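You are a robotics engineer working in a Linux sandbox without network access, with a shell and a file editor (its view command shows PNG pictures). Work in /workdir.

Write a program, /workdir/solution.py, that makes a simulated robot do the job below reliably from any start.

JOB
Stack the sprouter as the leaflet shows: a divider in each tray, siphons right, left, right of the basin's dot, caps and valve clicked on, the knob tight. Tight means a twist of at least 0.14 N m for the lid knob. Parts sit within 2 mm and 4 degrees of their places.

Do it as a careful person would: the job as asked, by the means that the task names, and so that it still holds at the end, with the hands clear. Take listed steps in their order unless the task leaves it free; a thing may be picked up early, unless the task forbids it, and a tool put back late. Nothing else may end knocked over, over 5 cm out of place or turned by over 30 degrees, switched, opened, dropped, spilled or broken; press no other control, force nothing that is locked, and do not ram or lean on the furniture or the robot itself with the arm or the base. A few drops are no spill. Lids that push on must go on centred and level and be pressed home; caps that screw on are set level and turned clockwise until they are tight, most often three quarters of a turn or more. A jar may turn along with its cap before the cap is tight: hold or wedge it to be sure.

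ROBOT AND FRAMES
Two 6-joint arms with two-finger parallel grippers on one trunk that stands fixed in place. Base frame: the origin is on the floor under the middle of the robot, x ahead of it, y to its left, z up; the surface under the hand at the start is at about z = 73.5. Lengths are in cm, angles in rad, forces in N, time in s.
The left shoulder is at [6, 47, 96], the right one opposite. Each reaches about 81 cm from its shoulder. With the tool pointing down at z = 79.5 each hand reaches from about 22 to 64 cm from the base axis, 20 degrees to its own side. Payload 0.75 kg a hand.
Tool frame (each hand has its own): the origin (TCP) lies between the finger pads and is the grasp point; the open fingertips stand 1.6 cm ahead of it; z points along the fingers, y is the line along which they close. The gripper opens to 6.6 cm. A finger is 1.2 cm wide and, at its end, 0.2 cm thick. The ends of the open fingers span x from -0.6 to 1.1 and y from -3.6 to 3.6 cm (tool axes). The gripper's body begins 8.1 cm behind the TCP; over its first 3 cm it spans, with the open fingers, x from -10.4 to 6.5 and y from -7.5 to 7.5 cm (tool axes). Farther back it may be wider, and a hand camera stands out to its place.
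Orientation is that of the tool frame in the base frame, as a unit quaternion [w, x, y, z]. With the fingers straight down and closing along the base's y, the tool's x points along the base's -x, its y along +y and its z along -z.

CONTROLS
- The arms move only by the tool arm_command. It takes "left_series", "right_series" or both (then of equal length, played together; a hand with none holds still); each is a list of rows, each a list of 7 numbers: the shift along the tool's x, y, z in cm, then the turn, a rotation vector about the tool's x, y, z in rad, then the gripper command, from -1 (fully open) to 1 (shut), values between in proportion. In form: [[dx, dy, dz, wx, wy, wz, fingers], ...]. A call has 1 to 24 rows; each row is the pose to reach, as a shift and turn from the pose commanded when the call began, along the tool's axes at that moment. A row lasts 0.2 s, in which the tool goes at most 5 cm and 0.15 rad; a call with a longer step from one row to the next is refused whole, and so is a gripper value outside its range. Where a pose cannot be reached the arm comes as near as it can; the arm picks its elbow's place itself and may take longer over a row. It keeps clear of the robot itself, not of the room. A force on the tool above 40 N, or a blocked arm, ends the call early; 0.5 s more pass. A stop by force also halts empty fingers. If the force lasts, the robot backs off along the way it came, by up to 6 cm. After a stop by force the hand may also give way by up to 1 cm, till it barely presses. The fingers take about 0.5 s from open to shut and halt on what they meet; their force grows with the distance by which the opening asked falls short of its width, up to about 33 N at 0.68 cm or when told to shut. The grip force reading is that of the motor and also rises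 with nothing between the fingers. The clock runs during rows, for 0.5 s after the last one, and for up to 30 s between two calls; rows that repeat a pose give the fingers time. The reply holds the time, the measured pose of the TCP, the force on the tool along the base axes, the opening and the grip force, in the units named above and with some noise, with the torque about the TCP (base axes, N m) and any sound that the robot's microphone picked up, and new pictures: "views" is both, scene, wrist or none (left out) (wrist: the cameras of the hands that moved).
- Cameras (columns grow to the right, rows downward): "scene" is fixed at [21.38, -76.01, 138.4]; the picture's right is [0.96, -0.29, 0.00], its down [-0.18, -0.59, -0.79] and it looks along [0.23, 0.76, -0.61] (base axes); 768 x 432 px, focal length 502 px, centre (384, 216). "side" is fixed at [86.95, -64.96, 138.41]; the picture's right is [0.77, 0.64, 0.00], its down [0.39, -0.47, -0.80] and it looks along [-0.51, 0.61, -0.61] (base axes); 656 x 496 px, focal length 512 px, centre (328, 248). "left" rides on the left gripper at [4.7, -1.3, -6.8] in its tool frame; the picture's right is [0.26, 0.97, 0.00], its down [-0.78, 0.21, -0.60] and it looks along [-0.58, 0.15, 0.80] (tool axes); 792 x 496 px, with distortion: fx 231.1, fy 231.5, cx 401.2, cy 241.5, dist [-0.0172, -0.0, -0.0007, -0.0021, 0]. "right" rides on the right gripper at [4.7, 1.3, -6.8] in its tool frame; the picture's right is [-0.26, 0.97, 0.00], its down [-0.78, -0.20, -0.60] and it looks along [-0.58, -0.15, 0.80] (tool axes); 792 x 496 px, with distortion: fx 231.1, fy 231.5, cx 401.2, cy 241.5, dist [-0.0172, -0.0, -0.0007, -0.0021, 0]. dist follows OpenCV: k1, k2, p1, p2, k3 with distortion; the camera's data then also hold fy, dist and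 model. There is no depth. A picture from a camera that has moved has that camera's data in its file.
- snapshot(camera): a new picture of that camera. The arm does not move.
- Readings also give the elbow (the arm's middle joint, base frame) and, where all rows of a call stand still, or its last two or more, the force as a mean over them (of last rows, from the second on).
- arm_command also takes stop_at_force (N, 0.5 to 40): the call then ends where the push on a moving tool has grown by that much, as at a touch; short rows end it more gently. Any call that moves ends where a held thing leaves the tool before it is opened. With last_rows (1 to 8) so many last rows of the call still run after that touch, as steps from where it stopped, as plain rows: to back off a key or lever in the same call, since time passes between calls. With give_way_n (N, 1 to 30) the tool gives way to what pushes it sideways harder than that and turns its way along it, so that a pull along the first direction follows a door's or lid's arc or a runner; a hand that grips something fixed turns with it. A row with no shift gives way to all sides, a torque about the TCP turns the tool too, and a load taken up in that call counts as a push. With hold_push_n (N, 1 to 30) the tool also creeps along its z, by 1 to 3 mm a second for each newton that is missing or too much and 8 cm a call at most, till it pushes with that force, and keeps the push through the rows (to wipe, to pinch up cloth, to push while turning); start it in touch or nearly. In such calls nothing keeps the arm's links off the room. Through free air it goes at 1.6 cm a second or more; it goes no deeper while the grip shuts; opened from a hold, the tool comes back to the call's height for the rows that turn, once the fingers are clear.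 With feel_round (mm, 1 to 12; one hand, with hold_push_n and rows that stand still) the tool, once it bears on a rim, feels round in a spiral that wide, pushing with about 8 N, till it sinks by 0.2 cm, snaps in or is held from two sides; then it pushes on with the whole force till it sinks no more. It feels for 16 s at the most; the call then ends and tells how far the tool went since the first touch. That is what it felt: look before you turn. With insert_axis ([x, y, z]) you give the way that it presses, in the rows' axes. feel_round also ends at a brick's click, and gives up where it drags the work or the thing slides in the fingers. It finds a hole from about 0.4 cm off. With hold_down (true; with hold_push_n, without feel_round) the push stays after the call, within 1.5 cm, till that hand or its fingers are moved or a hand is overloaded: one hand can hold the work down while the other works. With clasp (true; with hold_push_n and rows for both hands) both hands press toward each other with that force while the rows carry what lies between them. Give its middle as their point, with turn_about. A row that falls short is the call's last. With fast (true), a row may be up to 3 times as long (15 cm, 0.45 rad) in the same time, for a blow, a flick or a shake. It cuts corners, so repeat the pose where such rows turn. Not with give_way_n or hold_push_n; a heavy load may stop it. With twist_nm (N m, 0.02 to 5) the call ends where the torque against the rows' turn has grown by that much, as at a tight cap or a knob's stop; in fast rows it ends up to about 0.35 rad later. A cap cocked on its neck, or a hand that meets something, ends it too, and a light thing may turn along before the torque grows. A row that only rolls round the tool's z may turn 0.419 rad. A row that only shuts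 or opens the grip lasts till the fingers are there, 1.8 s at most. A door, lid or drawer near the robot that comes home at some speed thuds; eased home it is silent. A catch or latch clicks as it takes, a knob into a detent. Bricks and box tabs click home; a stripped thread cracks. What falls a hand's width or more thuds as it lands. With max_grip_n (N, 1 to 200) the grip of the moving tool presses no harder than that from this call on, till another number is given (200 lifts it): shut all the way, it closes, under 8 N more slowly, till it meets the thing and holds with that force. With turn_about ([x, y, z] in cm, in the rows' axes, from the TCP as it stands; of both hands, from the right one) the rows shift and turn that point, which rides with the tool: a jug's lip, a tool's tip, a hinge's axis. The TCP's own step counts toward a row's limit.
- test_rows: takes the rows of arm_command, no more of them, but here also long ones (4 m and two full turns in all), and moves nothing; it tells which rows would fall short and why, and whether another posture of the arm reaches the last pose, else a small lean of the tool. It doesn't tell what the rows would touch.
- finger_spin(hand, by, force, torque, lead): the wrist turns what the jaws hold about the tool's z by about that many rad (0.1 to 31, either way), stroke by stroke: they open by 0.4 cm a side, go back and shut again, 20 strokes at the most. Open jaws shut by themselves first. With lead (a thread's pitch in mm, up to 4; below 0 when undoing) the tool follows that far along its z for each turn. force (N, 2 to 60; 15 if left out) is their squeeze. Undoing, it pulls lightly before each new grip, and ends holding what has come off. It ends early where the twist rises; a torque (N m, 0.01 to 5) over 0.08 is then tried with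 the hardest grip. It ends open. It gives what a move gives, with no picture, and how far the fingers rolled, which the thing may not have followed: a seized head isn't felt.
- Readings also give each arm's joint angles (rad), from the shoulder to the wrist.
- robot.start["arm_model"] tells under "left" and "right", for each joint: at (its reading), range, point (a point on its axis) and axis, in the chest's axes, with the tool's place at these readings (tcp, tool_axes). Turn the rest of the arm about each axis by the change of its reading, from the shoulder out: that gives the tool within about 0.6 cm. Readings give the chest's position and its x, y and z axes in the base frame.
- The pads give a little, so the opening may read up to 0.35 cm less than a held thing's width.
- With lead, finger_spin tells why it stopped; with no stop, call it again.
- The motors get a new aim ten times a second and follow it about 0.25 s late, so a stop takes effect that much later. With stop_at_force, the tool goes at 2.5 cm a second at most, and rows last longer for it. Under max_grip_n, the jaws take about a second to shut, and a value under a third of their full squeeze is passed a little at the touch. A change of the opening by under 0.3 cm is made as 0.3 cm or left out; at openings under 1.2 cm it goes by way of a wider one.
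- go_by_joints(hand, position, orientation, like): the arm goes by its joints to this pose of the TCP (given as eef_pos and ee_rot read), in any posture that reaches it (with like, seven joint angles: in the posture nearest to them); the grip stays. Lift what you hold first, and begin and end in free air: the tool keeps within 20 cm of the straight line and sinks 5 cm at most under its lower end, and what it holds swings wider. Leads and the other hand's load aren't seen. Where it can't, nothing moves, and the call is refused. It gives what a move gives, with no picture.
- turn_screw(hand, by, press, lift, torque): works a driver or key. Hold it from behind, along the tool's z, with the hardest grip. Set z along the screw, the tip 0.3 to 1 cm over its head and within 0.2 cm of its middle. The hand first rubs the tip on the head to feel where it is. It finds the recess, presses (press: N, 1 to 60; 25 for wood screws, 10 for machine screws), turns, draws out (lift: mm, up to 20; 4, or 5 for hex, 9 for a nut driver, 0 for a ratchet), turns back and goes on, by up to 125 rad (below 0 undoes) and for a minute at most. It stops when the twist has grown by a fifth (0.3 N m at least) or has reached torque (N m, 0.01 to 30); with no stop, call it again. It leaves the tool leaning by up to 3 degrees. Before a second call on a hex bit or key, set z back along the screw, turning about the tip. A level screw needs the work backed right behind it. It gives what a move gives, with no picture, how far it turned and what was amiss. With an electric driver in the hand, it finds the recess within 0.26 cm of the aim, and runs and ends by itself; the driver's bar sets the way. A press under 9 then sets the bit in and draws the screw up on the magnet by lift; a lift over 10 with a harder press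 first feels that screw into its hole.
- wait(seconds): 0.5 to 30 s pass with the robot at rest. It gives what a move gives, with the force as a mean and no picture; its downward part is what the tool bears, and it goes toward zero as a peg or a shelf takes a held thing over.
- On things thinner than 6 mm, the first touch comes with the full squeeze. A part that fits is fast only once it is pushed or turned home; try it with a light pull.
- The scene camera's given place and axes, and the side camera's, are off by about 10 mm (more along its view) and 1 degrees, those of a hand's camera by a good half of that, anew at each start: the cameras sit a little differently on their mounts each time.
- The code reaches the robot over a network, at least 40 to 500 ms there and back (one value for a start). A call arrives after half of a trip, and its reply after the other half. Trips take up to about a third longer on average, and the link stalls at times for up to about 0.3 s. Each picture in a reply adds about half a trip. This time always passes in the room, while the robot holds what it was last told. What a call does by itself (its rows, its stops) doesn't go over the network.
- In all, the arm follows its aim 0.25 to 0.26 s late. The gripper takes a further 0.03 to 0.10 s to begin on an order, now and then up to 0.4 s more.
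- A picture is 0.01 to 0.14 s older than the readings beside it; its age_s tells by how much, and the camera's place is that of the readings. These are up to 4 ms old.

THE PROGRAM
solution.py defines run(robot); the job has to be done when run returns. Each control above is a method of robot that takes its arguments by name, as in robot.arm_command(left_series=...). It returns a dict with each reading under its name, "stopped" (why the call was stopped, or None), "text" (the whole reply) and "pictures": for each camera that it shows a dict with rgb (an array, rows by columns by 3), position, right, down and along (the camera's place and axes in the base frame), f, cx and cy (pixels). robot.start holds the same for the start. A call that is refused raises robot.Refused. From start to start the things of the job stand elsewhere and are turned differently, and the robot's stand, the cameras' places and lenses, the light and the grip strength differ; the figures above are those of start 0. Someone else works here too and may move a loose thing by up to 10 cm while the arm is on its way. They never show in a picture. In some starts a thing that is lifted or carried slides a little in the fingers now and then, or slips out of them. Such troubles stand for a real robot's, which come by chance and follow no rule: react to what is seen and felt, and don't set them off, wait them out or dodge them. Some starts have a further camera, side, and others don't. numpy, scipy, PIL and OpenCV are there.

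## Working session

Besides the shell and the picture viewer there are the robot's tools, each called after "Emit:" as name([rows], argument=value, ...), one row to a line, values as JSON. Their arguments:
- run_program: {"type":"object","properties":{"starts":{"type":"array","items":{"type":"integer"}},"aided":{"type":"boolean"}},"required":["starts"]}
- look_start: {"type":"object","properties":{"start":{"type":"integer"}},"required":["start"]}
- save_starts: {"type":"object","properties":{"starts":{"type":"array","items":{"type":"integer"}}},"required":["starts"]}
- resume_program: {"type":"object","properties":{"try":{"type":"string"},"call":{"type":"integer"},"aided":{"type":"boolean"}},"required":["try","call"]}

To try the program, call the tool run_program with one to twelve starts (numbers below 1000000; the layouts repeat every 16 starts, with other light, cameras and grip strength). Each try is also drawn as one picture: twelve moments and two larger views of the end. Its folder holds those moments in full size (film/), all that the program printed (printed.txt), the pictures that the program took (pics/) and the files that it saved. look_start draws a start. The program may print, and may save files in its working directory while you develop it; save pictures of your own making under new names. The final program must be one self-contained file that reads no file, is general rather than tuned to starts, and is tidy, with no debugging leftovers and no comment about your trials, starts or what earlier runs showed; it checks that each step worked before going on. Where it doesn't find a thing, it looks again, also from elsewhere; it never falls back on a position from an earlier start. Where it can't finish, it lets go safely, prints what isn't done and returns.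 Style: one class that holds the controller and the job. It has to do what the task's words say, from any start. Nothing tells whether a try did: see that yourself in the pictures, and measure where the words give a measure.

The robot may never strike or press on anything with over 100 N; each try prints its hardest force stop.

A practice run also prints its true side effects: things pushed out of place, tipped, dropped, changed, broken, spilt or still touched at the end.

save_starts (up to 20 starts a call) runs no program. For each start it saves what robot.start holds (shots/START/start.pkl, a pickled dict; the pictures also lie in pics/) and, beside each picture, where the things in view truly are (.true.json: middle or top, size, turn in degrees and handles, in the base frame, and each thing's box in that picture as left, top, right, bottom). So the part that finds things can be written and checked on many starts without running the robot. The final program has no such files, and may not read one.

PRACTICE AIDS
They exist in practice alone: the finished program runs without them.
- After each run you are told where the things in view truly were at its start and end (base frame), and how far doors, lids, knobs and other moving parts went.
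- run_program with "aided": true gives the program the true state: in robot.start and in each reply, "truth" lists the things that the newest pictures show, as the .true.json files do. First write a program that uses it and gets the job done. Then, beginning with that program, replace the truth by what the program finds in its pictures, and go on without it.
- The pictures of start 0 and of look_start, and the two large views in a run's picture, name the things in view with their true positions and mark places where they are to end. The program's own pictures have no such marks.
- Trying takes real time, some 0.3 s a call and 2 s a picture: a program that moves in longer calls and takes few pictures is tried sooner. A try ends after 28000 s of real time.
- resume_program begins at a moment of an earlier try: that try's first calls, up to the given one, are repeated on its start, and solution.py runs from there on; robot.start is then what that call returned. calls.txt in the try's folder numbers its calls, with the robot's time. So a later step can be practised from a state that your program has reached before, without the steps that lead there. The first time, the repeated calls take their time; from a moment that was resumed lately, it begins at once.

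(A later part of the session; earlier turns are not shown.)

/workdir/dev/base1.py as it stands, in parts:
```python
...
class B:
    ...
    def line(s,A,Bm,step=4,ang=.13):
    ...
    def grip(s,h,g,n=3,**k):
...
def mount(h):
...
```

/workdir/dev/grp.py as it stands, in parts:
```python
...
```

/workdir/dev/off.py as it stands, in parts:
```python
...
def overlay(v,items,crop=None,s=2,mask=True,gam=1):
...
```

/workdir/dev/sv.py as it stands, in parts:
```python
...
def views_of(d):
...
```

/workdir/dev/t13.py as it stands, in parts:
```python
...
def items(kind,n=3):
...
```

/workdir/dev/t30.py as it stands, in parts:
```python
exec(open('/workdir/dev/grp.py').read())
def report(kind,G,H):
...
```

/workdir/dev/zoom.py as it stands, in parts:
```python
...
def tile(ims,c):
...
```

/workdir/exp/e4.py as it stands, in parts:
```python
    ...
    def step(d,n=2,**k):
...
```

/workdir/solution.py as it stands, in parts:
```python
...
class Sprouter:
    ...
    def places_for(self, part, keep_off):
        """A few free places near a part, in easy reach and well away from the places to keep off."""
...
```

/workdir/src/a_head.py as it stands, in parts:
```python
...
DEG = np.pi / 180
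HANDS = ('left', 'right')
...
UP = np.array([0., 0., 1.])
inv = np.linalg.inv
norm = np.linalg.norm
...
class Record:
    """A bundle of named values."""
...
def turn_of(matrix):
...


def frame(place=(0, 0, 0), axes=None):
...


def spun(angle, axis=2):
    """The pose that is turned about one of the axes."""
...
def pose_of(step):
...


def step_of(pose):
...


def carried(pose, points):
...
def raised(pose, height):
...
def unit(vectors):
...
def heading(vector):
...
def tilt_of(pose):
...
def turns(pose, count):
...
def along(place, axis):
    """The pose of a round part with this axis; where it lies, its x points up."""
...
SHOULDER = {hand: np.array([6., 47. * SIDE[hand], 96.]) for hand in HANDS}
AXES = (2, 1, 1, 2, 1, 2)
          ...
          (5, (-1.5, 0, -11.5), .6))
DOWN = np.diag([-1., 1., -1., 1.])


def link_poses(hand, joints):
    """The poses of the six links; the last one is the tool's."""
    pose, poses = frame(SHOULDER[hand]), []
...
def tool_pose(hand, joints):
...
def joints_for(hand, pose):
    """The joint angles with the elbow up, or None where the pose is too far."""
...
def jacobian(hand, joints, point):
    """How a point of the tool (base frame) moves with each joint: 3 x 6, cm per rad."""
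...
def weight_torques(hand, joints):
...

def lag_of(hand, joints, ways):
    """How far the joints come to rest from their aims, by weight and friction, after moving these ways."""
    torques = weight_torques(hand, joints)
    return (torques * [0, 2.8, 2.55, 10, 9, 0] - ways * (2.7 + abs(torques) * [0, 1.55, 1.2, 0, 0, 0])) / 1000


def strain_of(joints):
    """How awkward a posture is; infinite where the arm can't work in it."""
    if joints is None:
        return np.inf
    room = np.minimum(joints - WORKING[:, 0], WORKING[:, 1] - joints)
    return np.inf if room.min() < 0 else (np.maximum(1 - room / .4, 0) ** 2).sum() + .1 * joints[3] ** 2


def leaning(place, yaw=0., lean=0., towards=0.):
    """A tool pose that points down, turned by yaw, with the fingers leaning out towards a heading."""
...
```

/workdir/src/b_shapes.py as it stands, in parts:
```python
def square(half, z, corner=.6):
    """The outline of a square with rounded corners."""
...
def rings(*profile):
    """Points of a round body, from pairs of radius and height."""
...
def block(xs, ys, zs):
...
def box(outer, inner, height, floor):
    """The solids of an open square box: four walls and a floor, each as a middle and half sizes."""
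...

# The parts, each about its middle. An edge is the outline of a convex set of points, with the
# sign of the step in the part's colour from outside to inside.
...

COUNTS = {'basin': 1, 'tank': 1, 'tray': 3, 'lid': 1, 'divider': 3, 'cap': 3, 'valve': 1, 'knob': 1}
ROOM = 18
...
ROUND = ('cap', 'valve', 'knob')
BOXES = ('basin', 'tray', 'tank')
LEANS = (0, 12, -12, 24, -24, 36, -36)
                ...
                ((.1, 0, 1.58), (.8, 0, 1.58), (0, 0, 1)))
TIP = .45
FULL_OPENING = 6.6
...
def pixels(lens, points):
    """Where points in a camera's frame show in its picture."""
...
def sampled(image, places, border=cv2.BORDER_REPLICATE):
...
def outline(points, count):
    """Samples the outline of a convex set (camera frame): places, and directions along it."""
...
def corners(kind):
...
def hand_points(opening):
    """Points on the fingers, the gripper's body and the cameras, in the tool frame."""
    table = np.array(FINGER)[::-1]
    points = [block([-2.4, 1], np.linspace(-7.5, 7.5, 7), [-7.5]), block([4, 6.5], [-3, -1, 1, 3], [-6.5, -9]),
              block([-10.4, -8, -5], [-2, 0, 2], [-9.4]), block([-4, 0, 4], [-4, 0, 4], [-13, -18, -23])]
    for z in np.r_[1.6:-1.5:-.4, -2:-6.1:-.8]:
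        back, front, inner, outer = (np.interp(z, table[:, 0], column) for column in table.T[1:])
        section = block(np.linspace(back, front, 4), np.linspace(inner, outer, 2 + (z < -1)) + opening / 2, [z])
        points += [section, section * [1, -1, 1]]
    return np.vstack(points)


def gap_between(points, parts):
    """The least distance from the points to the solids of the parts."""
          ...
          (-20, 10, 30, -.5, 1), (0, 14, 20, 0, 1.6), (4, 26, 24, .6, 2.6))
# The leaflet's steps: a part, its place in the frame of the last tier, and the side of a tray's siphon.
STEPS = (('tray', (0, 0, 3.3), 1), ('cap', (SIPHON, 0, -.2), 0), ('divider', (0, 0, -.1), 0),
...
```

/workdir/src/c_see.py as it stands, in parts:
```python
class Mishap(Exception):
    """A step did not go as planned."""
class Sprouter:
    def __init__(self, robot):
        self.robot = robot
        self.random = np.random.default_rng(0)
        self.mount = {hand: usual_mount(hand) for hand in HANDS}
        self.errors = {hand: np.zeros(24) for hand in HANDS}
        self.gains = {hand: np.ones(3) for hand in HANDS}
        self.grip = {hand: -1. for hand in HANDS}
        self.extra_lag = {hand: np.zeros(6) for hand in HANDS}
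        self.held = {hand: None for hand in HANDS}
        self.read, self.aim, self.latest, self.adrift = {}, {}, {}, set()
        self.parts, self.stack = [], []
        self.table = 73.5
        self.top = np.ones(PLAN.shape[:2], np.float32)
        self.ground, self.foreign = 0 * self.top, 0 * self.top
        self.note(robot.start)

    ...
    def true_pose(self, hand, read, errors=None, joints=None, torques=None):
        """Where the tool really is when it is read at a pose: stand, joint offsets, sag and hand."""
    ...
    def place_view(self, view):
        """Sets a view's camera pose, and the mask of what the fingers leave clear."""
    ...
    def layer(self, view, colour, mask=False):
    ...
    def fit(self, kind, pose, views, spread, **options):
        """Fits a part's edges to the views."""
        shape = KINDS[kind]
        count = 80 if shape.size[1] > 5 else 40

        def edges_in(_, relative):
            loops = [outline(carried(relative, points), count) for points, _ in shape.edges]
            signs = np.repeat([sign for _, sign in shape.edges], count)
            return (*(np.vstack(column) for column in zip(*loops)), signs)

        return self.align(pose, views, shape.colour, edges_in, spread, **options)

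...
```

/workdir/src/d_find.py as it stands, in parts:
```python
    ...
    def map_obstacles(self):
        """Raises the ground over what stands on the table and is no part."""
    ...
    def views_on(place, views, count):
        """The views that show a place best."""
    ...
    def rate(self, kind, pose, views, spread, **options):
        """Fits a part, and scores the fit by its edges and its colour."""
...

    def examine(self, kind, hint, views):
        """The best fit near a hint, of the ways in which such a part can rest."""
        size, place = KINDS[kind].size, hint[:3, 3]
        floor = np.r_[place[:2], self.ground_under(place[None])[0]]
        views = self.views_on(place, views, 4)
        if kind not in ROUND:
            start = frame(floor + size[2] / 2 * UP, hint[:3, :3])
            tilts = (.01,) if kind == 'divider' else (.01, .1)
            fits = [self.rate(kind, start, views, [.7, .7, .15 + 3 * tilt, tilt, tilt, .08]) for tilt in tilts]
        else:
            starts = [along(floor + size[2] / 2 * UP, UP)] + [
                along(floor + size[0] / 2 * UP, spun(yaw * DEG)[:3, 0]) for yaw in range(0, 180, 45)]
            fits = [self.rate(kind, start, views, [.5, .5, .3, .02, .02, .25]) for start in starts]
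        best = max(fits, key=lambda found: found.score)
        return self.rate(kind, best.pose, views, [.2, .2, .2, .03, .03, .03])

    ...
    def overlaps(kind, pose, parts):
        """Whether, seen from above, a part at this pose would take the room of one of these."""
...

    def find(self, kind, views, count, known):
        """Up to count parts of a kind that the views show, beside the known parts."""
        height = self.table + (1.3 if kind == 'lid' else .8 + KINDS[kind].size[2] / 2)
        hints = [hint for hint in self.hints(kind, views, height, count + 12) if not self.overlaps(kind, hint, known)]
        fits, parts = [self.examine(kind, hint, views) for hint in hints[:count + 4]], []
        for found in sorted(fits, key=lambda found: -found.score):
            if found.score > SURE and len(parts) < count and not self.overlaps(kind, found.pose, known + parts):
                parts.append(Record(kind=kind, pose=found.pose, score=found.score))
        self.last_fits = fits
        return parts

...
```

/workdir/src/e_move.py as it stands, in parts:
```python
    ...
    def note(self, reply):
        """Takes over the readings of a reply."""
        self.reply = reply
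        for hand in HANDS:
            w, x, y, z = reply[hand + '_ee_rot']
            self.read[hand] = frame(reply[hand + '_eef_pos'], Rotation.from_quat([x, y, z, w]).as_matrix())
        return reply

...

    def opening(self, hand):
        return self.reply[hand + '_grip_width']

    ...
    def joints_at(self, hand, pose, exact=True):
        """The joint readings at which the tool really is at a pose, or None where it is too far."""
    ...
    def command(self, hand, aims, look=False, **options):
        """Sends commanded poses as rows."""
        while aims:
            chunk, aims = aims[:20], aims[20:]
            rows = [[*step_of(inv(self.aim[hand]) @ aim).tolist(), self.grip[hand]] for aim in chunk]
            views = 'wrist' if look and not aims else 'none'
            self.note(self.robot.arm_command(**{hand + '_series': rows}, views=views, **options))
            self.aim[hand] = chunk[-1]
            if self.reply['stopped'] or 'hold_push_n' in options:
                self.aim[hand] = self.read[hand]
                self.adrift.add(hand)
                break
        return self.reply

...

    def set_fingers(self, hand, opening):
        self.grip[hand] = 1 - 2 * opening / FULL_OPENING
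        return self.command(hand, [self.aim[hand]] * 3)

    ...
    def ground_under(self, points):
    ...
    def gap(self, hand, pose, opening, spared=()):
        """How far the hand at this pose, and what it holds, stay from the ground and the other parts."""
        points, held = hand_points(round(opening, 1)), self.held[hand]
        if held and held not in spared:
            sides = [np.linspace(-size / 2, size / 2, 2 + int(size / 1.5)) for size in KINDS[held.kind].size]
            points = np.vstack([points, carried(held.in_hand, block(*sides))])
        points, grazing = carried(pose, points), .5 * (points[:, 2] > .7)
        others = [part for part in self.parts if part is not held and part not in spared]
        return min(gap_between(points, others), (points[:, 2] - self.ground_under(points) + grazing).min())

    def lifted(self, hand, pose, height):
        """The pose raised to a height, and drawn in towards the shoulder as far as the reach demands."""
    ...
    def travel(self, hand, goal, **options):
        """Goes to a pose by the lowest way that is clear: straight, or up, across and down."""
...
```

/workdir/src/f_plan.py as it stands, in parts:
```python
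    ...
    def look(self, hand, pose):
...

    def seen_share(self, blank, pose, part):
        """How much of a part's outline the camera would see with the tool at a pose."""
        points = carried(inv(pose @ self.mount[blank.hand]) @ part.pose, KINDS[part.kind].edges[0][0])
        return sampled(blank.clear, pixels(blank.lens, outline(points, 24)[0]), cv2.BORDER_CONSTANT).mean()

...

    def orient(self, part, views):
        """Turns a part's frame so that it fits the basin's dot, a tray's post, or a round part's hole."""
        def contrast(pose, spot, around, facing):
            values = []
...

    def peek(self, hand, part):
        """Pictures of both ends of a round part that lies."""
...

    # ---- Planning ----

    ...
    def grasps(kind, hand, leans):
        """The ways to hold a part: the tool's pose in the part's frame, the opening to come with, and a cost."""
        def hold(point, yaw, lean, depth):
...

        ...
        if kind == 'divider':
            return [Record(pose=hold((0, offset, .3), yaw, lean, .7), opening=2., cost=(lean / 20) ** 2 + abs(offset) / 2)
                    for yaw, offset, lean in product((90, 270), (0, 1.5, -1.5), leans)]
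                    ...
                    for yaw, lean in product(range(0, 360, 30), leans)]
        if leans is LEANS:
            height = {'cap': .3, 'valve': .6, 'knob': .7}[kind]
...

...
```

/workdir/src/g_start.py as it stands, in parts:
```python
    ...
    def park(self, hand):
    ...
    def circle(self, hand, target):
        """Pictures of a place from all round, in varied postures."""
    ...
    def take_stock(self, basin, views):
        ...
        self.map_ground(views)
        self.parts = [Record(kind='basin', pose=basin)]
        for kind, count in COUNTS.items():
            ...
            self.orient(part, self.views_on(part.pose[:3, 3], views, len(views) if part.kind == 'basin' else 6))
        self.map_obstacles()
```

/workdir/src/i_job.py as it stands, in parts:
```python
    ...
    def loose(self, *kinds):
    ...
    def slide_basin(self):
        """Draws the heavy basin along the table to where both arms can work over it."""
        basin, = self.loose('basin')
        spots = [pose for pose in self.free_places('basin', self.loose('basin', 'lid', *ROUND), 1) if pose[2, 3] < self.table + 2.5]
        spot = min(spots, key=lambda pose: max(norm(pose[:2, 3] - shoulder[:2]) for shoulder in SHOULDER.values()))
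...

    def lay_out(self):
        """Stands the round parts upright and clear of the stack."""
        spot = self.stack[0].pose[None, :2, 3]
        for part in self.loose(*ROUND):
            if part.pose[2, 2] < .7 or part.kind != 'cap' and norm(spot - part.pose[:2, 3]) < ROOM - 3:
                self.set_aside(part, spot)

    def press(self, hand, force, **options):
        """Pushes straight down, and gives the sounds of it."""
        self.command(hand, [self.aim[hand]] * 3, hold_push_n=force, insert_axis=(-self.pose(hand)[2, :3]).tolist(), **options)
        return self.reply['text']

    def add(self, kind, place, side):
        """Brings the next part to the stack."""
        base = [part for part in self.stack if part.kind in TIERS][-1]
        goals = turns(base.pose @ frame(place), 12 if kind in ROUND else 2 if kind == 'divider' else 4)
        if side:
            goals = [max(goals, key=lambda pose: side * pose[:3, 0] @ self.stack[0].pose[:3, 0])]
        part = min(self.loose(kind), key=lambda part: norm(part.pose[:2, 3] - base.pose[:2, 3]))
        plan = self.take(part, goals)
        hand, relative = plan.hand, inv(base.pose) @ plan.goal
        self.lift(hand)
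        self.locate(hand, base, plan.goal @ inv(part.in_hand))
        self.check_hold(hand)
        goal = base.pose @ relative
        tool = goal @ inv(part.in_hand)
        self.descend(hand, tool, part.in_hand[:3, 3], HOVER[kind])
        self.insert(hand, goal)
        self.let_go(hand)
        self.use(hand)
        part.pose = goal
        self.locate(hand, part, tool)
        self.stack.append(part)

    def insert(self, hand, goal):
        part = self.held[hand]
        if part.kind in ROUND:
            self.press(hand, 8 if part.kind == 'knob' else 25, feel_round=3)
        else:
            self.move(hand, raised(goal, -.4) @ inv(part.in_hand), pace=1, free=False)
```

```bash
cd /workdir; export OMP_NUM_THREADS=1 OPENBLAS_NUM_THREADS=1; cp -r src src_old14; python3 - <<'E'
import re
def sub(f,a,b,cnt=1):
    s=open(f).read(); assert a in s,(f,a[:60]); open(f,'w').write(s.replace(a,b,cnt))
def between(f,a,b,new):
    s=open(f).read(); i=s.index(a); j=s.index(b,i) if b else len(s); open(f,'w').write(s[:i]+new+s[j:])
# ---- head
between('src/a_head.py','def lag_of','def strain_of','''def lag_of(hand, joints, ways, push=0.):
    """How far the joints come to rest from their aims after moving these ways, with the tool pushing down."""
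    torques = weight_torques(hand, joints) + push / 100 * jacobian(hand, joints, tool_pose(hand, joints)[:3, 3])[2]
    return (torques * [0, 2.8, 2.55, 10, 9, 0] - ways * (2.7 + abs(torques) * [0, 1.55, 1.2, 0, 0, 0])) / 1000


''')
sub('src/a_head.py','DOWN = np.diag([-1., 1., -1., 1.])','''DOWN = np.diag([-1., 1., -1., 1.])
# The least moves that friction allows the joints; the shoulder alone, and the wrist's joints.
LEAST_MOVE = np.array([.003, .004, .006, .002, .002, .002])
PITCH = np.array([0, 1, 0, 0, 0, 0])
WRIST = np.array([0, 0, 0, 1, 1, 1])''')
# ---- shapes
between('src/b_shapes.py','# The parts, each about','COUNTS =','''def rim_edges(height):
    """The edges of a tray or the tank: the rim's outside and inside, and the outline of the walls."""
    shoulder = square(5.806, height / 2 - .2, .52)
    return [(shoulder, 1), (square(5.497, height / 2 - .28, .25), -1),
            (np.vstack([shoulder, square(5.806, .51 - height / 2, .52)]), 1)]


def round_edges(*profile):
    """The edges of a round part: its outline, and the shoulder under its top."""
    return [(rings(*profile), 1), (rings(profile[1]), 1)]


# The parts, each about its middle. An edge is the outline of a convex set of points, with the sign of the
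# step in the part's colour from outside to inside; crisp is the share of the edges that a good fit meets.
SIPHON = 2.8
KINDS = {
    'basin': Record(colour='green', size=(12.6, 12.6, 4.), crisp=.5, solids=box(6.3, 5.5, 4., .5),
                    edges=[(np.vstack([square(6.37, 1.75, .93), square(6.17, 2., .73)]), 1),
                           (square(5.49, 1.9, .2), -1)]),
    'tray': Record(colour='white', size=(11.6, 11.6, 3.6), crisp=.6, edges=rim_edges(3.6),
                   solids=box(5.8, 5.5, 3.6, .7) + [(SIPHON, 0, -.4, .4, .4, .7), (0, 5.3, 0, .5, .2, 1.3),
                                                    (0, -5.3, 0, .5, .2, 1.3)]),
    'tank': Record(colour='blue', size=(11.6, 11.6, 4.6), crisp=.6, solids=box(5.8, 5.5, 4.6, .7),
                   edges=rim_edges(4.6)),
    'lid': Record(colour='green', size=(11.6, 11.6, 3.3), crisp=.65,
                  solids=[(0, 0, -1.25, 5.8, 5.8, .4), (0, 0, .4, 1, 1, 1.25)],
                  edges=[(np.vstack([square(5.79, -.85, .53), square(5.78, -1.14, .53)]), 1)]),
    'divider': Record(colour='green', size=(.3, 10.9, 2.2), crisp=.55, solids=[(0, 0, 0, .15, 5.45, 1.1)],
                      edges=[(block([-.15, .15], [-5.35, 5.35], [-1.03, 1.09]), 1)]),
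    'cap': Record(colour='red', size=(1.6, 1.6, 2.), crisp=.55, solids=[(0, 0, 0, .75, .75, 1)],
                  edges=round_edges((.79, -.98), (.79, .825), (.6, 1.))),
    'valve': Record(colour='yellow', size=(2., 2., 2.8), crisp=.5, solids=[(0, 0, 0, .95, .95, 1.4)],
                    edges=round_edges((.995, -1.37), (.978, 1.25), (.77, 1.4))),
    'knob': Record(colour='white', size=(3.2, 3.2, 2.8), crisp=.38, solids=[(0, 0, 0, 1.5, 1.5, 1.4)],
                   edges=round_edges((1.56, 0.), (1.57, 1.15), (1.32, 1.4))),
}

''')
sub('src/b_shapes.py','''    points = [block([-2.4, 1], np.linspace(-7.5, 7.5, 7), [-7.5]), block([4, 6.5], [-3, -1, 1, 3], [-6.5, -9]),
              block([-10.4, -8, -5], [-2, 0, 2], [-9.4]), block([-4, 0, 4], [-4, 0, 4], [-13, -18, -23])]''',
'''    across = np.linspace(-2.4, 2.4, 5)
    points = [block([-2.4, 1], np.linspace(-7.5, 7.5, 11), [-7.5]), block([4, 6.5], across, [-6.5, -9]),
              block([-4, 0, 4], [-4, 0, 4], [-13, -18, -23])] + [block([x], across, [z]) for x, z in BRACKET]''')
sub('src/b_shapes.py','TIP = .45','''# The bracket on the gripper's back, as x and z along its outline.
BRACKET = ((-4.5, -11), (-6.3, -11), (-8.2, -10.3), (-10.2, -9.5), (-10.8, -10.6), (-11.3, -11.8), (-10, -13.5))
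TIP = .45''')
between('src/b_shapes.py',"# The leaflet's steps",None,'''# Where the table is searched.
SWEEP = block([37, 56], np.arange(-55, 56, 22), [0])
# The leaflet's steps: a part, its place in the frame of the last tier, and the side of a tray's siphon.
STEPS = (('tray', (0, 0, 3.3), 1), ('cap', (SIPHON, 0, -.2), 0), ('divider', (0, 0, -.1), 0),
         ('tray', (0, 0, 3.1), -1), ('cap', (SIPHON, 0, -.2), 0), ('divider', (0, 0, -.1), 0),
         ('tray', (0, 0, 3.1), 1), ('cap', (SIPHON, 0, -.2), 0), ('divider', (0, 0, -.1), 0),
         ('tank', (0, 0, 3.6), 0), ('valve', (0, 0, -.2), 0), ('lid', (0, 0, 3.45), 0), ('knob', (0, 0, 2.5), 0))
# How far over its place a part meets what it goes into or onto.
ENTRY = {'tray': .5, 'tank': .5, 'lid': .5, 'divider': 2.6, 'cap': 1.5, 'valve': 1.5, 'knob': .55}
# Where else, in cm, a part is tried that does not go in.
PROBES = ((0, 0, 0), (0, 0, 0), (.2, 0, 0), (0, .2, 0), (-.2, 0, 0), (0, -.2, 0))
TIERS = (*BOXES, 'lid')
TRIES = 6
''')
# ---- see
sub('src/c_see.py',"self.extra_lag = {hand: np.zeros(6) for hand in HANDS}","self.extra_lag = {hand: np.zeros((2, 6)) for hand in HANDS}")
sub('src/c_see.py',"self.parts, self.stack = [], []","self.parts, self.stack, self.lost = [], [], []\n        self.heard = ''")
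sub('src/c_see.py','''            loops = [outline(carried(relative, points), count) for points, _ in shape.edges]
            signs = np.repeat([sign for _, sign in shape.edges], count)
''','''            edges = [(points, sign) for points, sign in shape.edges
                     if np.ptp(points[:, 2]) or points[0, 2] < inv(relative)[2, 3]]
            loops = [outline(carried(relative, points), count) for points, _ in edges]
            signs = np.repeat([sign for _, sign in edges], count)
''')
sub('src/c_see.py','''        """Fits a part's edges to the views."""''','''        """Fits a part's edges to the views; flat edges show from the part's top only."""''')
# ---- find
sub('src/d_find.py','''    def examine(self, kind, hint, views):
        """The best fit near a hint, of the ways in which such a part can rest."""
        size, place = KINDS[kind].size, hint[:3, 3]
        floor = np.r_[place[:2], self.ground_under(place[None])[0]]
''','''    def examine(self, kind, hint, views, level=None):
        """The best fit near a hint, of the ways in which such a part can rest on the ground or at a level."""
        size, place = KINDS[kind].size, hint[:3, 3]
        floor = np.r_[place[:2], level or self.ground_under(place[None])[0]]
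''')
between('src/d_find.py','    def find(self','        for found in sorted(fits','''    def find(self, kind, views, count, known, level=None):
        """Up to count parts of a kind that the views show, beside the known parts."""
        height = (level or self.table + .7) + (.7 if kind == 'lid' else KINDS[kind].size[2] / 2)
        hints = [hint for hint in self.hints(kind, views, height, count + 12) if not self.overlaps(kind, hint, known)]
        fits, parts = [self.examine(kind, hint, views, level) for hint in hints[:count + 4]], []
''')
sub('src/d_find.py',"parts.append(Record(kind=kind, pose=found.pose, score=found.score))","parts.append(Record(kind=kind, pose=found.pose, score=found.score, sought=False))")
# ---- move
sub('src/e_move.py','''        self.reply = reply
''','''        self.reply = reply
        self.heard += ''.join(line for line in reply['text'].splitlines() if line.startswith('heard'))
''')
sub('src/e_move.py','''    def opening(self, hand):''','''    def joints(self, hand):
        return joints_for(hand, self.read[hand])

    def opening(self, hand):''')
between('src/e_move.py',"            if self.reply['stopped'] or 'hold","    def set_fingers",'''            if self.reply['stopped']:
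                self.lose_aim(hand)
                break
        return self.reply

    def lose_aim(self, hand):
        """Notes that the robot has taken the measured pose for the commanded one."""
        self.aim[hand] = self.read[hand]
        self.adrift.add(hand)

    def aim_for(self, hand, joints, ways, push=0.):
        """The aims with which the joints come to rest at these angles, after moving these ways."""
        weight, friction = self.extra_lag[hand]
        return joints - lag_of(hand, joints, ways, push) - weight - ways * friction

    def steer(self, hand, legs, **options):
        """Takes the joints' aims through legs, each an end and a pace in cm a row."""
        last, aims = joints_for(hand, self.aim[hand]), [self.aim[hand]]
        for index, (end, pace) in enumerate(legs, 1):
            for count in range(1, 200):
                shares = 1 - (1 - np.arange(1, count + 1) / count) ** (1.5 if index == len(legs) else 1)
                leg = [tool_pose(hand, last + (end - last) * share) for share in shares]
                steps = np.array([step_of(inv(a) @ b) for a, b in zip(aims[-1:] + leg, leg)])
                if norm(steps[:, :3], axis=1).max() < pace and norm(steps[:, 3:], axis=1).max() < min(.145, pace / 12):
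                    break
            aims, last = aims + leg, end
        self.command(hand, aims[1:] + aims[-1:], **options)

    def drive(self, hand, *goals, pace=4.5, free=True, **options):
        """Takes the joints through goals, allowing for their lag, and learns that lag in free air.

        Each leg begins by taking up the friction; a joint that is to stay rests in the middle of it.
        """
        joints, legs = self.joints(hand), []
        for goal in goals:
            ways = np.sign(goal - joints) * (abs(goal - joints) > LEAST_MOVE)
            far, goal = abs(goal - joints) > .01, np.where(ways, goal, joints)
            legs += [(self.aim_for(hand, joints, ways), 4.5), (self.aim_for(hand, goal, ways), pace)]
            joints = goal
        self.steer(hand, legs, **options)
        if self.reply['stopped']:
            raise Mishap('the arm was stopped')
        if free and hand not in self.adrift:
            miss = np.clip(self.joints(hand) - joints, -.012, .012) * far * [.08, .2, .1, .1, .12, .1]
            self.extra_lag[hand] += [miss, miss * ways]

    def move(self, hand, *poses, **options):
        """Takes the tool through true poses."""
        goals = [self.joints_at(hand, pose) for pose in poses]
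        if any(goal is None for goal in goals):
            raise Mishap('a pose is out of reach')
        self.drive(hand, *goals, **options)

    def rise(self, hand, height, **options):
        start = self.pose(hand)
        self.move(hand, self.lifted(hand, start, start[2, 3] + height), pace=1.2, **options)

    def pitched(self, hand, pose, height):
        """The pose that the shoulder alone raises by a height."""
        joints = self.joints_at(hand, pose)
        if joints is None:
            raise Mishap('a pose is out of reach')
        return self.true_pose(hand, None, joints=joints - PITCH * height / norm(pose[:2, 3] - SHOULDER[hand][:2]))

    def fine_joints(self, hand, pose, point):
        """The joints that bring a point of the tool, and its heading, to a pose, with waist and elbow kept still."""
        joints, used = self.joints(hand), PITCH + WRIST > 0
        for _ in range(4):
            now = self.true_pose(hand, None, joints=joints)
            miss = np.r_[carried(pose, point) - carried(now, point), turn_of(pose @ inv(now))[2]]
            rolls = [link[2, axis] for link, axis in zip(link_poses(hand, joints), AXES)]
            joints[used] += np.linalg.solve(np.vstack([jacobian(hand, joints, carried(now, point)), rolls])[:, used], miss)
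        return joints

    def trim(self, hand, pose, point):
        """Sets the wrist so that the shoulder alone brings a point of the tool to its place at a pose."""
        for effort in range(4):
            change = (self.fine_joints(hand, pose, point) - self.joints(hand)) * WRIST
            change *= abs(change) > [1, 1, 1, .003, .003, .007]
            if not change.any():
                break
            self.drive(hand, self.joints(hand) + change + .0012 * effort * np.sign(change), pace=1)

    def push(self, hand, force):
        """Presses straight down from where the tool bears on something."""
        self.steer(hand, [(self.aim_for(hand, self.joints(hand), PITCH, force), .5)] * 2)

''')
sub('src/e_move.py','''        points, grazing = carried(pose, points), .5 * (points[:, 2] > .7)
        others = [part for part in self.parts if part is not held and part not in spared]
        return min(gap_between(points, others), (points[:, 2] - self.ground_under(points) + grazing).min())''',
'''        body, grazing, points = points[:, 2] < -6.2, .5 * (points[:, 2] > .7), carried(pose, points)
        others = [part for part in self.parts if part is not held and part not in spared]
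        return min(gap_between(points[~body], others), gap_between(points[body], others) - .6,
                   (points[:, 2] - self.ground_under(points) + grazing - .3 * body).min())''')
sub('src/e_move.py',"        return self.command(hand, [self.aim[hand]] * 3)","        self.command(hand, [self.aim[hand]] * 3)")
# ---- plan
between('src/f_plan.py','    def seen_share','    def orient','''    def seen_share(self, blank, pose, points):
        """How much of the outline of these points the camera would see with the tool at a pose."""
        points = outline(carried(inv(pose @ self.mount[blank.hand]), points), 24)[0]
        return (sampled(blank.clear, pixels(blank.lens, points), cv2.BORDER_CONSTANT) * (points[:, 2] > 2)).mean()

    def viewpoints(self, hand, part, near):
        """Two tool poses close to near that show much of a part, from different sides."""
        steps = np.arange(-3, 4) * (5 if KINDS[part.kind].size[1] > 5 else 2.5)
        blank, points, options = self.blank(hand), carried(part.pose, KINDS[part.kind].edges[0][0]), []
        tips = [(np.eye(4), 1)]
        if self.held[hand] and self.held[hand].kind in TIERS:
            tips += [(spun(angle, axis), .6) for angle in (.35, -.35) for axis in (0, 1)]
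        for shift, (tip, ease) in product(block(steps, steps, [4, 7, 10, 14]), tips):
            pose = frame(shift) @ near @ tip
            ray = (pose @ self.mount[hand])[:3, 3] - part.pose[:3, 3]
            worth = ease * self.seen_share(blank, pose, points) ** 3 * unit(ray)[2] / (norm(ray) + 5) / (norm(shift) + 25)
            options.append((worth, unit(ray), pose))
        chosen = []
        for _, ray, pose in sorted(options, key=first, reverse=True):
            if (all(ray @ other < np.cos(22 * DEG) for _, other in chosen) and self.strain(hand, pose) < 9
                    and self.gap(hand, pose, blank.opening) > 2):
                chosen.append((pose, ray))
            if len(chosen) == 2:
                break
        return sorted((pose for pose, _ in chosen), key=lambda pose: -norm(pose[:3, 3] - near[:3, 3]))

    def peek(self, hand, points, cameras):
        """A list with one picture of the points, from the best of these places for the camera, or an empty one."""
        blank, joints, options = self.blank(hand), self.joints(hand), []
        for (rank, camera), yaw, lean in product(enumerate(cameras), np.arange(0, 360, 30) * DEG, (0, .35, .7)):
            pose = leaning((0, 0, 0), yaw, lean, heading(camera - SHOULDER[hand]))
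            pose = frame(camera - (pose @ self.mount[hand])[:3, 3]) @ pose
            strain = self.strain(hand, pose)
            if strain < 9:
                effort = abs(self.joints_at(hand, pose, False) - joints).sum()
                options.append((3 * rank + effort + strain - 60 * self.seen_share(blank, pose, points), pose))
        poses = (pose for _, pose in sorted(options, key=first) if self.gap(hand, pose, blank.opening) > 1.5)
        return [self.look(hand, pose) for pose in islice(poses, 1)]

    def refine(self, kind, pose, views, shift=.4, tilt=.03):
        """Fits a part near a pose; one that rests about level is set level."""
        found = self.rate(kind, pose, views, [shift, shift, shift / 2, tilt, tilt, shift / (3 if kind in ROUND else 8)])
        place, axis = found.pose[:3, 3], found.pose[:3, 2]
        if kind in ROUND and not .2 < abs(axis[2]) < .98:
            pose = along(place, unit(axis * [1, 1, 0]) if abs(axis[2]) < .5 else UP * np.sign(axis[2]))
        elif tilt_of(found.pose) < 1.2 * DEG or kind == 'divider' and abs(found.pose[2, 1]) < .02 and axis[2] > .98:
            pose = frame(place) @ spun(heading(found.pose[:3, 1]) - np.pi / 2)
        else:
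            return found
        return self.rate(kind, pose, views, [.15, .15, .15, .001, .001, .03], search=False)

''')
between('src/f_plan.py','    def peek(self, hand, part)','    # ---- Planning','')
sub('src/f_plan.py',"return [Record(pose=hold((0, offset, .3), yaw, lean, .7), opening=2., cost","return [Record(pose=hold((0, offset, .3), yaw, lean, .7), opening=1.6, cost")
sub('src/f_plan.py',"        if leans is LEANS:","        if 0 in leans:")
sub('src/g_start.py','''        self.parts = [Record(kind='basin', pose=basin)]''','''        self.parts = [Record(kind='basin', pose=basin, sought=False)]''')
sub('src/g_start.py','''        self.map_obstacles()
''','''        self.map_obstacles()
        for kind, count in COUNTS.items():
            self.lost += [Record(kind=kind, pose=frame((45, 0, 0))) for _ in range(count - len(self.loose(kind)))]
        self.parts += self.lost
''')
E
cat > src/h_handle.py <<'E'

    # ---- Finding parts again ----

    def use(self, hand):
        """Gets the other arm out of the way, and opens the empty fingers."""
        other = HANDS[hand == 'left']
        if abs(self.read[other][1, 3]) < 40 or self.read[other][2, 3] < 97:
            self.park(other)
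        if not self.held[hand]:
            self.grip[hand] = -1.

    @staticmethod
    def nearest_hand(place):
        return min(HANDS, key=lambda hand: norm(place[:2] - SHOULDER[hand][:2]))

    def top_tier(self):
        return [part for part in self.stack if part.kind in TIERS][-1]

    def place_part(self, part, pose):
        """Notes where a part is; the stack moves as one."""
        shift = pose @ inv(part.pose)
        for member in self.stack if part in self.stack else [part]:
            member.pose = shift @ member.pose

    def miss(self, part):
        """The mishap of a part that has to be searched for."""
        self.lost.append(part)
        return Mishap(f'the {part.kind} is not where it was')

    def confirm(self, part, views, **options):
        """Takes a part's pose from views that have to show it near its noted place."""
        found = self.refine(part.kind, part.pose, views, **options) if views else None
        if not views or found.seen < .2 or found.support < KINDS[part.kind].crisp * (.45 if part.sought else .7):
            raise self.miss(part)
        self.place_part(part, found.pose)

    def locate(self, hand, part, near):
        """Measures a part from two sides, close to a tool pose."""
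        views = [self.look(hand, pose) for pose in self.viewpoints(hand, part, near)]
        self.confirm(part, views)
        return views

    def recognise(self, part, views):
        """Looks for a lost part in the views: at its noted place, on the ground, and in or on the stack."""
        size = KINDS[part.kind].size
        others = [other for other in self.parts if other not in self.lost and other not in self.stack]
        fits = [self.refine(part.kind, part.pose, views, .8, .08)] if part.pose[2, 3] > self.table else []
        if part in self.stack:
            fits += self.find(part.kind, views, 1, others, part.pose[2, 3] - size[2] / 2)
        else:
            fits += self.find(part.kind, views, 1, others + self.stack)
        if self.stack and part not in self.stack:
            tier = self.top_tier()
            level = tier.pose[2, 3] + (KINDS[tier.kind].size[2] / 2 - .7) * (1 if part.kind in TIERS else -1)
            fits += [found for found in self.find(part.kind, views, 1, [], level)
                     if norm(found.pose[:2, 3] - tier.pose[:2, 3]) < 6 and not any(
                         norm(found.pose[:3, 3] - member.pose[:3, 3]) < 1 for member in self.stack)]
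        best = max(fits, key=lambda found: found.score, default=None)
        if not best or best.score < .55 * KINDS[part.kind].crisp:
            return False
        ways = turns(best.pose, 4 if part.kind in TIERS else 1)
        self.place_part(part, max(ways, key=lambda pose: pose[:3, 0] @ part.pose[:3, 0]))
        if part.kind != 'basin' and part not in self.stack:
            self.orient(part, self.views_on(part.pose[:3, 3], views, 6))
        return True

    def search(self, part):
        """Looks for a lost part from above, first round its last place, then all over the table."""
        last, views = part.pose[:3, 3] * [1, 1, 0], []
        for place in [last, *sorted(SWEEP, key=lambda place: norm(place - last))]:
            hand, place = self.nearest_hand(place), place + self.table * UP
            self.use(hand)
            inward = heading(SHOULDER[hand] - place)
            for turn in (-1.3, 0, 1.3):
                cameras = [place + carried(spun(inward + turn), (out, 0, up)) for out, up in ((9, 25), (15, 28), (22, 30))]
                views += self.peek(hand, place + rings((11, 1)), cameras)
            if views and self.recognise(part, views[-9:]):
                part.sought = True
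                self.lost = [other for other in self.lost if other is not part]
                return
        raise Mishap(f'the {part.kind} was not found')

    # ---- Handling ----

    def surround(self, part, plan):
        """Brings the open fingers round a part, with a last look on the way."""
        hand, grasp, part.pose = plan.hand, plan.grasp, plan.start
        self.grip[hand] = 1 - 2 * grasp.opening / FULL_OPENING
        self.travel(hand, raised(part.pose @ grasp.pose, 5))
        self.move(hand, raised(part.pose @ grasp.pose, 2.6), pace=1, look=True)
        self.confirm(part, [self.view(hand)], shift=.25, tilt=.01)
        if norm(part.pose[:3, 3] - plan.start[:3, 3]) > .5:
            raise Mishap(f'the {part.kind} has moved')
        part.pose = plan.start
        goal = part.pose @ grasp.pose
        self.move(hand, goal, pace=1)
        if self.pose(hand)[2, 3] > goal[2, 3] + .3:
            self.move(hand, raised(goal, -.15), pace=1, free=False)
        if self.pose(hand)[2, 3] > goal[2, 3] + .6:
            raise self.miss(part)
        self.trim(hand, raised(goal, self.pose(hand)[2, 3] - goal[2, 3]), np.array([TIP, 0, 1]))

    def take(self, part, goals, leans=LEANS):
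        """Measures and grips a part so that it can be brought to one of the goals."""
        plan = self.plan(part, goals, leans)
        if plan:
            self.use(plan.hand)
            views = self.locate(plan.hand, part, plan.start @ plan.grasp.pose)
            if part.kind == 'tray' or part.kind in ROUND and abs(part.pose[2, 2]) > .7:
                self.orient(part, views)
            plan = self.plan(part, goals, leans, [plan.hand])
        if not plan:
            raise Mishap(f'no way to take the {part.kind}')
        self.surround(part, plan)
        self.set_fingers(plan.hand, 0)
        if self.opening(plan.hand) < .1:
            raise self.miss(part)
        # The pads centre the part and square it up, but for the turn of the lid about its stud.
        off = step_of(inv(self.pose(plan.hand)) @ part.pose @ plan.grasp.pose) * [1, 0, 1, 0, 1, part.kind == 'lid']
        part.in_hand, part.width = pose_of(off) @ inv(plan.grasp.pose), self.opening(plan.hand)
        self.held[plan.hand] = part
        return plan

    def lift(self, hand):
        self.rise(hand, 4, look=True)
        self.check_hold(hand)

    def check_grip(self, hand):
        """Makes sure that the part is still between the fingers."""
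        part = self.held[hand]
        if self.opening(hand) < max(.1, part.width - .5):
            part.pose, self.held[hand] = self.pose(hand) @ part.in_hand, None
            raise self.miss(part)

    def check_hold(self, hand):
        """Measures, in the last move's picture, how the part sits between the fingers."""
        self.check_grip(hand)
        part, view = self.held[hand], self.view(hand)
        view.load = None
        self.place_view(view)
        if part.kind in ROUND:
            view.clear |= np.uint8(cv2.dilate(self.layer(view, KINDS[part.kind].colour, True), np.ones((9, 9))))
        fits = [self.fit(part.kind, raised(view.tool @ part.in_hand, -slip), [view],
                         [.15, .003, .2, .001, .03, .01 if part.kind == 'lid' else .001], axes=view.tool[:3, :3])
                for slip in (0, .6)]
        found = self.last_hold = max(fits, key=lambda found: found.support)
        if found.support > .5 * KINDS[part.kind].crisp:
            part.in_hand = inv(view.tool) @ found.pose

    def let_go(self, hand):
        """Eases the arm, opens the fingers and draws them off."""
        part = self.held[hand]
        self.drive(hand, self.joints(hand), free=False)
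        part.pose, self.held[hand] = self.pose(hand) @ part.in_hand, None
        self.set_fingers(hand, self.opening(hand) + 1.2)
        self.rise(hand, 5, free=False)

    def set_down(self, hand, goal):
        """Sets the held part down at a pose on the ground."""
        part = self.held[hand]
        self.travel(hand, raised(goal, 3) @ inv(part.in_hand), look=True)
        self.check_hold(hand)
        self.move(hand, raised(goal, 1) @ inv(part.in_hand), pace=1)
        self.move(hand, raised(goal, -.4) @ inv(part.in_hand), pace=1, free=False)
        self.let_go(hand)
        part.pose = frame(part.pose[:3, 3] * [1, 1, 0] + goal[2, 3] * UP, goal[:3, :3])

E
sed -n '/# ---- Making room/,/def nearest_hand/p' src_old14/h_handle.py | head -n -1 >> src/h_handle.py; cat >> src/h_handle.py <<'E'
    def tell_ends(self, part):
        """Looks at both ends of a round part that lies, to tell which is open."""
        hand, views = self.nearest_hand(part.pose[:3, 3]), []
        self.use(hand)
        for end in (1, -1):
            cameras = [part.pose[:3, 3] + height * (UP + end * part.pose[:3, 2]) for height in (11, 14, 17)]
            views += self.peek(hand, carried(part.pose, 1.5 * corners(part.kind)), cameras)
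        self.confirm(part, views)
        self.orient(part, views)

    def set_aside(self, part, keep_off):
        """Stands a part upright on a free place; a round one is turned over, a quarter at a time."""
        size = KINDS[part.kind].size
        for _ in range(4):
            hand, places = self.nearest_hand(part.pose[:3, 3]), self.places_for(part, keep_off)
            upright = [pose for place in places for pose in turns(place, 12 if part.kind in ROUND else 4)]
            lying = [along(pose[:3, 3] - (size[2] - size[0]) / 2 * UP, pose[:3, 0]) for pose in upright]
            lying = [pose for pose in lying if part.kind in ROUND and any(
                self.strain(hand, pose @ grasp.pose) < 1 for grasp in self.grasps(part.kind, hand, (45,)))]
            if abs(part.pose[2, 2]) < .7:
                self.tell_ends(part)
                ways = [(upright, (45, 41, 49)), (lying, (90, 70, 110))]
            else:
                ways = [(upright, LEANS)] if part.pose[2, 2] > 0 else [(lying, (135, 131, 139))]
            goals, leans = next((way for way in ways[:-1] if self.plan(part, *way)), ways[-1])
            plan = self.take(part, goals, leans)
            self.lift(plan.hand)
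            self.set_down(plan.hand, plan.goal)
            if goals is upright:
                return
        raise Mishap(f'the {part.kind} is not upright')
E
python3 - <<'E'
s=open('/workdir/src_old14/i_job.py').read()
head=s[:s.index('    def lay_out')]
head=head.replace('''        basin, = self.loose('basin')
''','''        basin, = self.loose('basin')
''')
open('/workdir/src/i_job.py','w').write(head+'''    def lay_out(self):
        """Stands the round parts upright and clear of the stack."""
        spot = self.stack[0].pose[None, :2, 3]
        for part in self.loose(*ROUND):
            if part.pose[2, 2] < .9 or part.kind != 'cap' and 6 < norm(spot - part.pose[:2, 3]) < ROOM - 3:
                self.set_aside(part, spot)

    def height_over(self, hand, goal):
        return (self.pose(hand) @ self.held[hand].in_hand)[2, 3] - goal[2, 3]

    def hover(self, hand, base, relative):
        """Holds the part just over its place on a tier, and measures both there."""
        part = self.held[hand]
        views = self.locate(hand, base, base.pose @ relative @ inv(part.in_hand))
        self.check_hold(hand)
        entry = raised(base.pose @ relative, ENTRY[part.kind]) @ inv(part.in_hand)
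        self.travel(hand, self.pitched(hand, entry, 4))
        self.move(hand, self.pitched(hand, entry, 1.4), pace=1, look=True)
        self.check_hold(hand)
        if part.kind not in TIERS:
            self.confirm(base, [views[-1], self.view(hand)], shift=.1, tilt=.005)

    def enter(self, hand, goal):
        """Lowers the part from its hover into or onto its place, and tells whether it went in."""
        part = self.held[hand]
        height, size = ENTRY[part.kind], KINDS[part.kind].size[2]
        entry, foot = raised(goal, height) @ inv(part.in_hand), carried(part.in_hand, (0, 0, -size / 2))
        self.trim(hand, entry, foot)
        below = self.fine_joints(hand, raised(entry, -1.3), foot)
        self.drive(hand, np.where(PITCH, below, self.joints(hand)), pace=1, free=False)
        if self.height_over(hand, goal) > max(height - .65, height / 2):
            return False
        if height > 1:
            self.drive(hand, self.fine_joints(hand, raised(goal, -.7) @ inv(part.in_hand), foot), pace=1, free=False)
        return self.height_over(hand, goal) < .8

    def click(self, hand):
        """Presses the held part harder and harder till it is heard to snap on."""
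        for force in (10, 16, 22, 28, 33):
            if 'snap' not in self.heard:
                self.push(hand, force)
        return 'snap' in self.heard

    def insert(self, hand, base, relative):
        """Puts the held part in its place on a tier; where it does not go in, it is measured and tried anew."""
        kind, self.heard = self.held[hand].kind, ''
        for probe in PROBES:
            self.hover(hand, base, relative)
            if self.enter(hand, frame(probe) @ base.pose @ relative) and (kind not in ('cap', 'valve') or self.click(hand)):
                return
            if 'snap' in self.heard:
                return
            self.rise(hand, ENTRY[kind] + 3, free=False)
        raise Mishap(f'the {kind} does not go in')

    def check_seat(self, hand, part, base, relative):
        """Makes sure that a part that was let go sits in its place on a tier."""
        near = self.pose(hand)
        self.use(hand)
        part.pose = base.pose @ relative
        views = self.locate(hand, part, raised(near, -5))
        if part.kind not in TIERS:
            self.confirm(base, views, shift=.2, tilt=.01)
        goal = base.pose @ relative
        if part.kind in ROUND:
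            off = (part.pose[:3, 3] - goal[:3, 3])[None]
        else:
            off = carried(inv(goal) @ part.pose, corners(part.kind)) - corners(part.kind)
        self.last_off = off
        if off[:, 2].max() > .3 or abs(off[:, 0]).max() > .35 or abs(off[:, 1]).max() > .35:
            raise Mishap(f'the {part.kind} does not sit in its place')
        part.pose = goal

    def add(self, kind, place, side):
        """Brings the next part to the stack."""
        self.lay_out()
        base = self.top_tier()
        goals = turns(base.pose @ frame(place), 12 if kind in ROUND else 2 if kind == 'divider' else 4)
        if side:
            goals = [max(goals, key=lambda pose: side * pose[:3, 0] @ self.stack[0].pose[:3, 0])]
        part = min(self.loose(kind), key=lambda part: norm(part.pose[:2, 3] - base.pose[:2, 3]))
        plan = self.take(part, goals)
        relative = inv(base.pose) @ plan.goal
        self.lift(plan.hand)
        self.insert(plan.hand, base, relative)
        self.let_go(plan.hand)
        self.check_seat(plan.hand, part, base, relative)
        self.stack.append(part)

    def recover(self):
        """After a mishap: draws the hands up, puts back what they hold, and finds what was lost."""
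        for hand in HANDS:
            if self.held[hand]:
                self.check_grip(hand)
                self.set_down(hand, self.held[hand].pose)
            elif self.gap(hand, self.pose(hand), self.opening(hand)) < 1.5:
                self.set_fingers(hand, min(FULL_OPENING, self.opening(hand) + .6))
                self.rise(hand, 5, free=False)
        while self.lost:
            self.search(self.lost[0])

    def persist(self, step, *arguments):
        """Does a step, and after a mishap does it again."""
        for _ in range(TRIES):
            try:
                self.recover()
                return step(*arguments)
            except (Mishap, self.robot.Refused) as mishap:
                print('Mishap:', mishap)
        raise Mishap('a step failed again and again')
''')
E
cat src/i_job.py | sed -n 1,42p
```

```text
    # ---- The job ----

    def loose(self, *kinds):
        return [part for part in self.parts if part.kind in kinds and part not in self.stack]

    def way_for(self, basin, spot):
        """The freest way on which to slide the basin to a spot, and the parts that stand in it."""
        shift, turn = spot[:3, 3] - basin.pose[:3, 3], turn_of(spot @ inv(basin.pose))[2]
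        sides = np.linspace(-7, 7, 15)
        footprint, options = block(sides, sides, [-1.5, -.5]), []
        for across, round_ in product((1, 2, 4), (1, .5, 3)):
            way = [frame(shift * [share, share ** across, 0]) @ basin.pose @ spun(turn * share ** round_)
                   for share in np.linspace(0, 1, 9)[1:]]
            points = np.vstack([carried(pose, footprint) for pose in way])
            blockers = [part for part in self.parts if part is not basin and gap_between(points, [part]) < .3]
            options.append(((self.ground_under(points) - self.table).sum() + 10 * len(blockers), way, blockers))
        return min(options, key=first)[1:]

    def slide_basin(self):
        """Draws the heavy basin along the table to where both arms can work over it."""
        basin, = self.loose('basin')
        spots = [pose for pose in self.free_places('basin', self.loose('basin', 'lid', *ROUND), 1) if pose[2, 3] < self.table + 2.5]
        spot = min(spots, key=lambda pose: max(norm(pose[:2, 3] - shoulder[:2]) for shoulder in SHOULDER.values()))
        spot = max(turns(spot, 4), key=lambda pose: pose[:3, 0] @ basin.pose[:3, 0])
        way, blockers = self.way_for(basin, spot)
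        for part in blockers:
            self.set_aside(part, np.array([pose[:2, 3] for pose in way]))
        hand = self.take(basin, [spot]).hand
        self.move(hand, *(raised(pose, .2) @ inv(basin.in_hand) for pose in self.way_for(basin, spot)[0]), pace=1.5, free=False)
        near = self.pose(hand)
        self.let_go(hand)
        self.use(hand)
        basin.pose = frame(basin.pose[:3, 3] * [1, 1, 0] + spot[2, 3] * UP) @ spun(heading(basin.pose[:3, 0]))
        self.locate(hand, basin, near)
        if norm(basin.pose[:2, 3] - spot[:2, 3]) > 1.2:
            raise Mishap('the basin did not get to its spot')
        self.stack.append(basin)

    def lay_out(self):
        """Stands the round parts upright and clear of the stack."""
        spot = self.stack[0].pose[None, :2, 3]
```

```bash
cd /workdir; export OMP_NUM_THREADS=1 OPENBLAS_NUM_THREADS=1; cat > dev/t31.py <<'E'
exec(open('/workdir/dev/grp.py').read())
S,V,log=views_of('runs/014_start15'); ims=[]
for v in V:
    if v.n in (338,359,360,372,133,151,163,388,405,414) and getattr(v,'items',None) and v.opening>1:
        k,P=v.items[0]
        if k=='tank': P=P@frame((0,0,.2)); pts=rings((.5,-1.7),(.5,-.7)); c=(0,0,-1.2)
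        elif k=='tray': P=P@frame((SIPHON,0,.17)); pts=rings((.4,-1.2),(.4,.3)); c=(0,0,-.5)
        elif k=='lid': pts=rings((1,-.85),(1,.45),(.4,1.65)); c=(0,0,.5)
        else: continue
        u=pixels(v.lens,carried(inv(v.camera)@P,c)); r=36; u=np.clip(u,r,[792-r,496-r])
        im=overlay(v,[(None,P)][:0],np.r_[u-r,u+r],3.5,False,.55).copy()
        for q in pixels(v.lens,carried(inv(v.camera)@P,pts))[::2]:
            cv2.circle(im,tuple(((q+.5)*3.5-((u-r)*3.5).astype(int)-.5).round().astype(int)),1,(0,255,255),-1)
        cv2.putText(im,str(v.n),(3,14),0,.5,(0,0,255),2); ims.append(im)
cv2.imwrite('v/a.png',tile(ims,5))
E
python3 dev/t31.py
```

```text
(no output)
```

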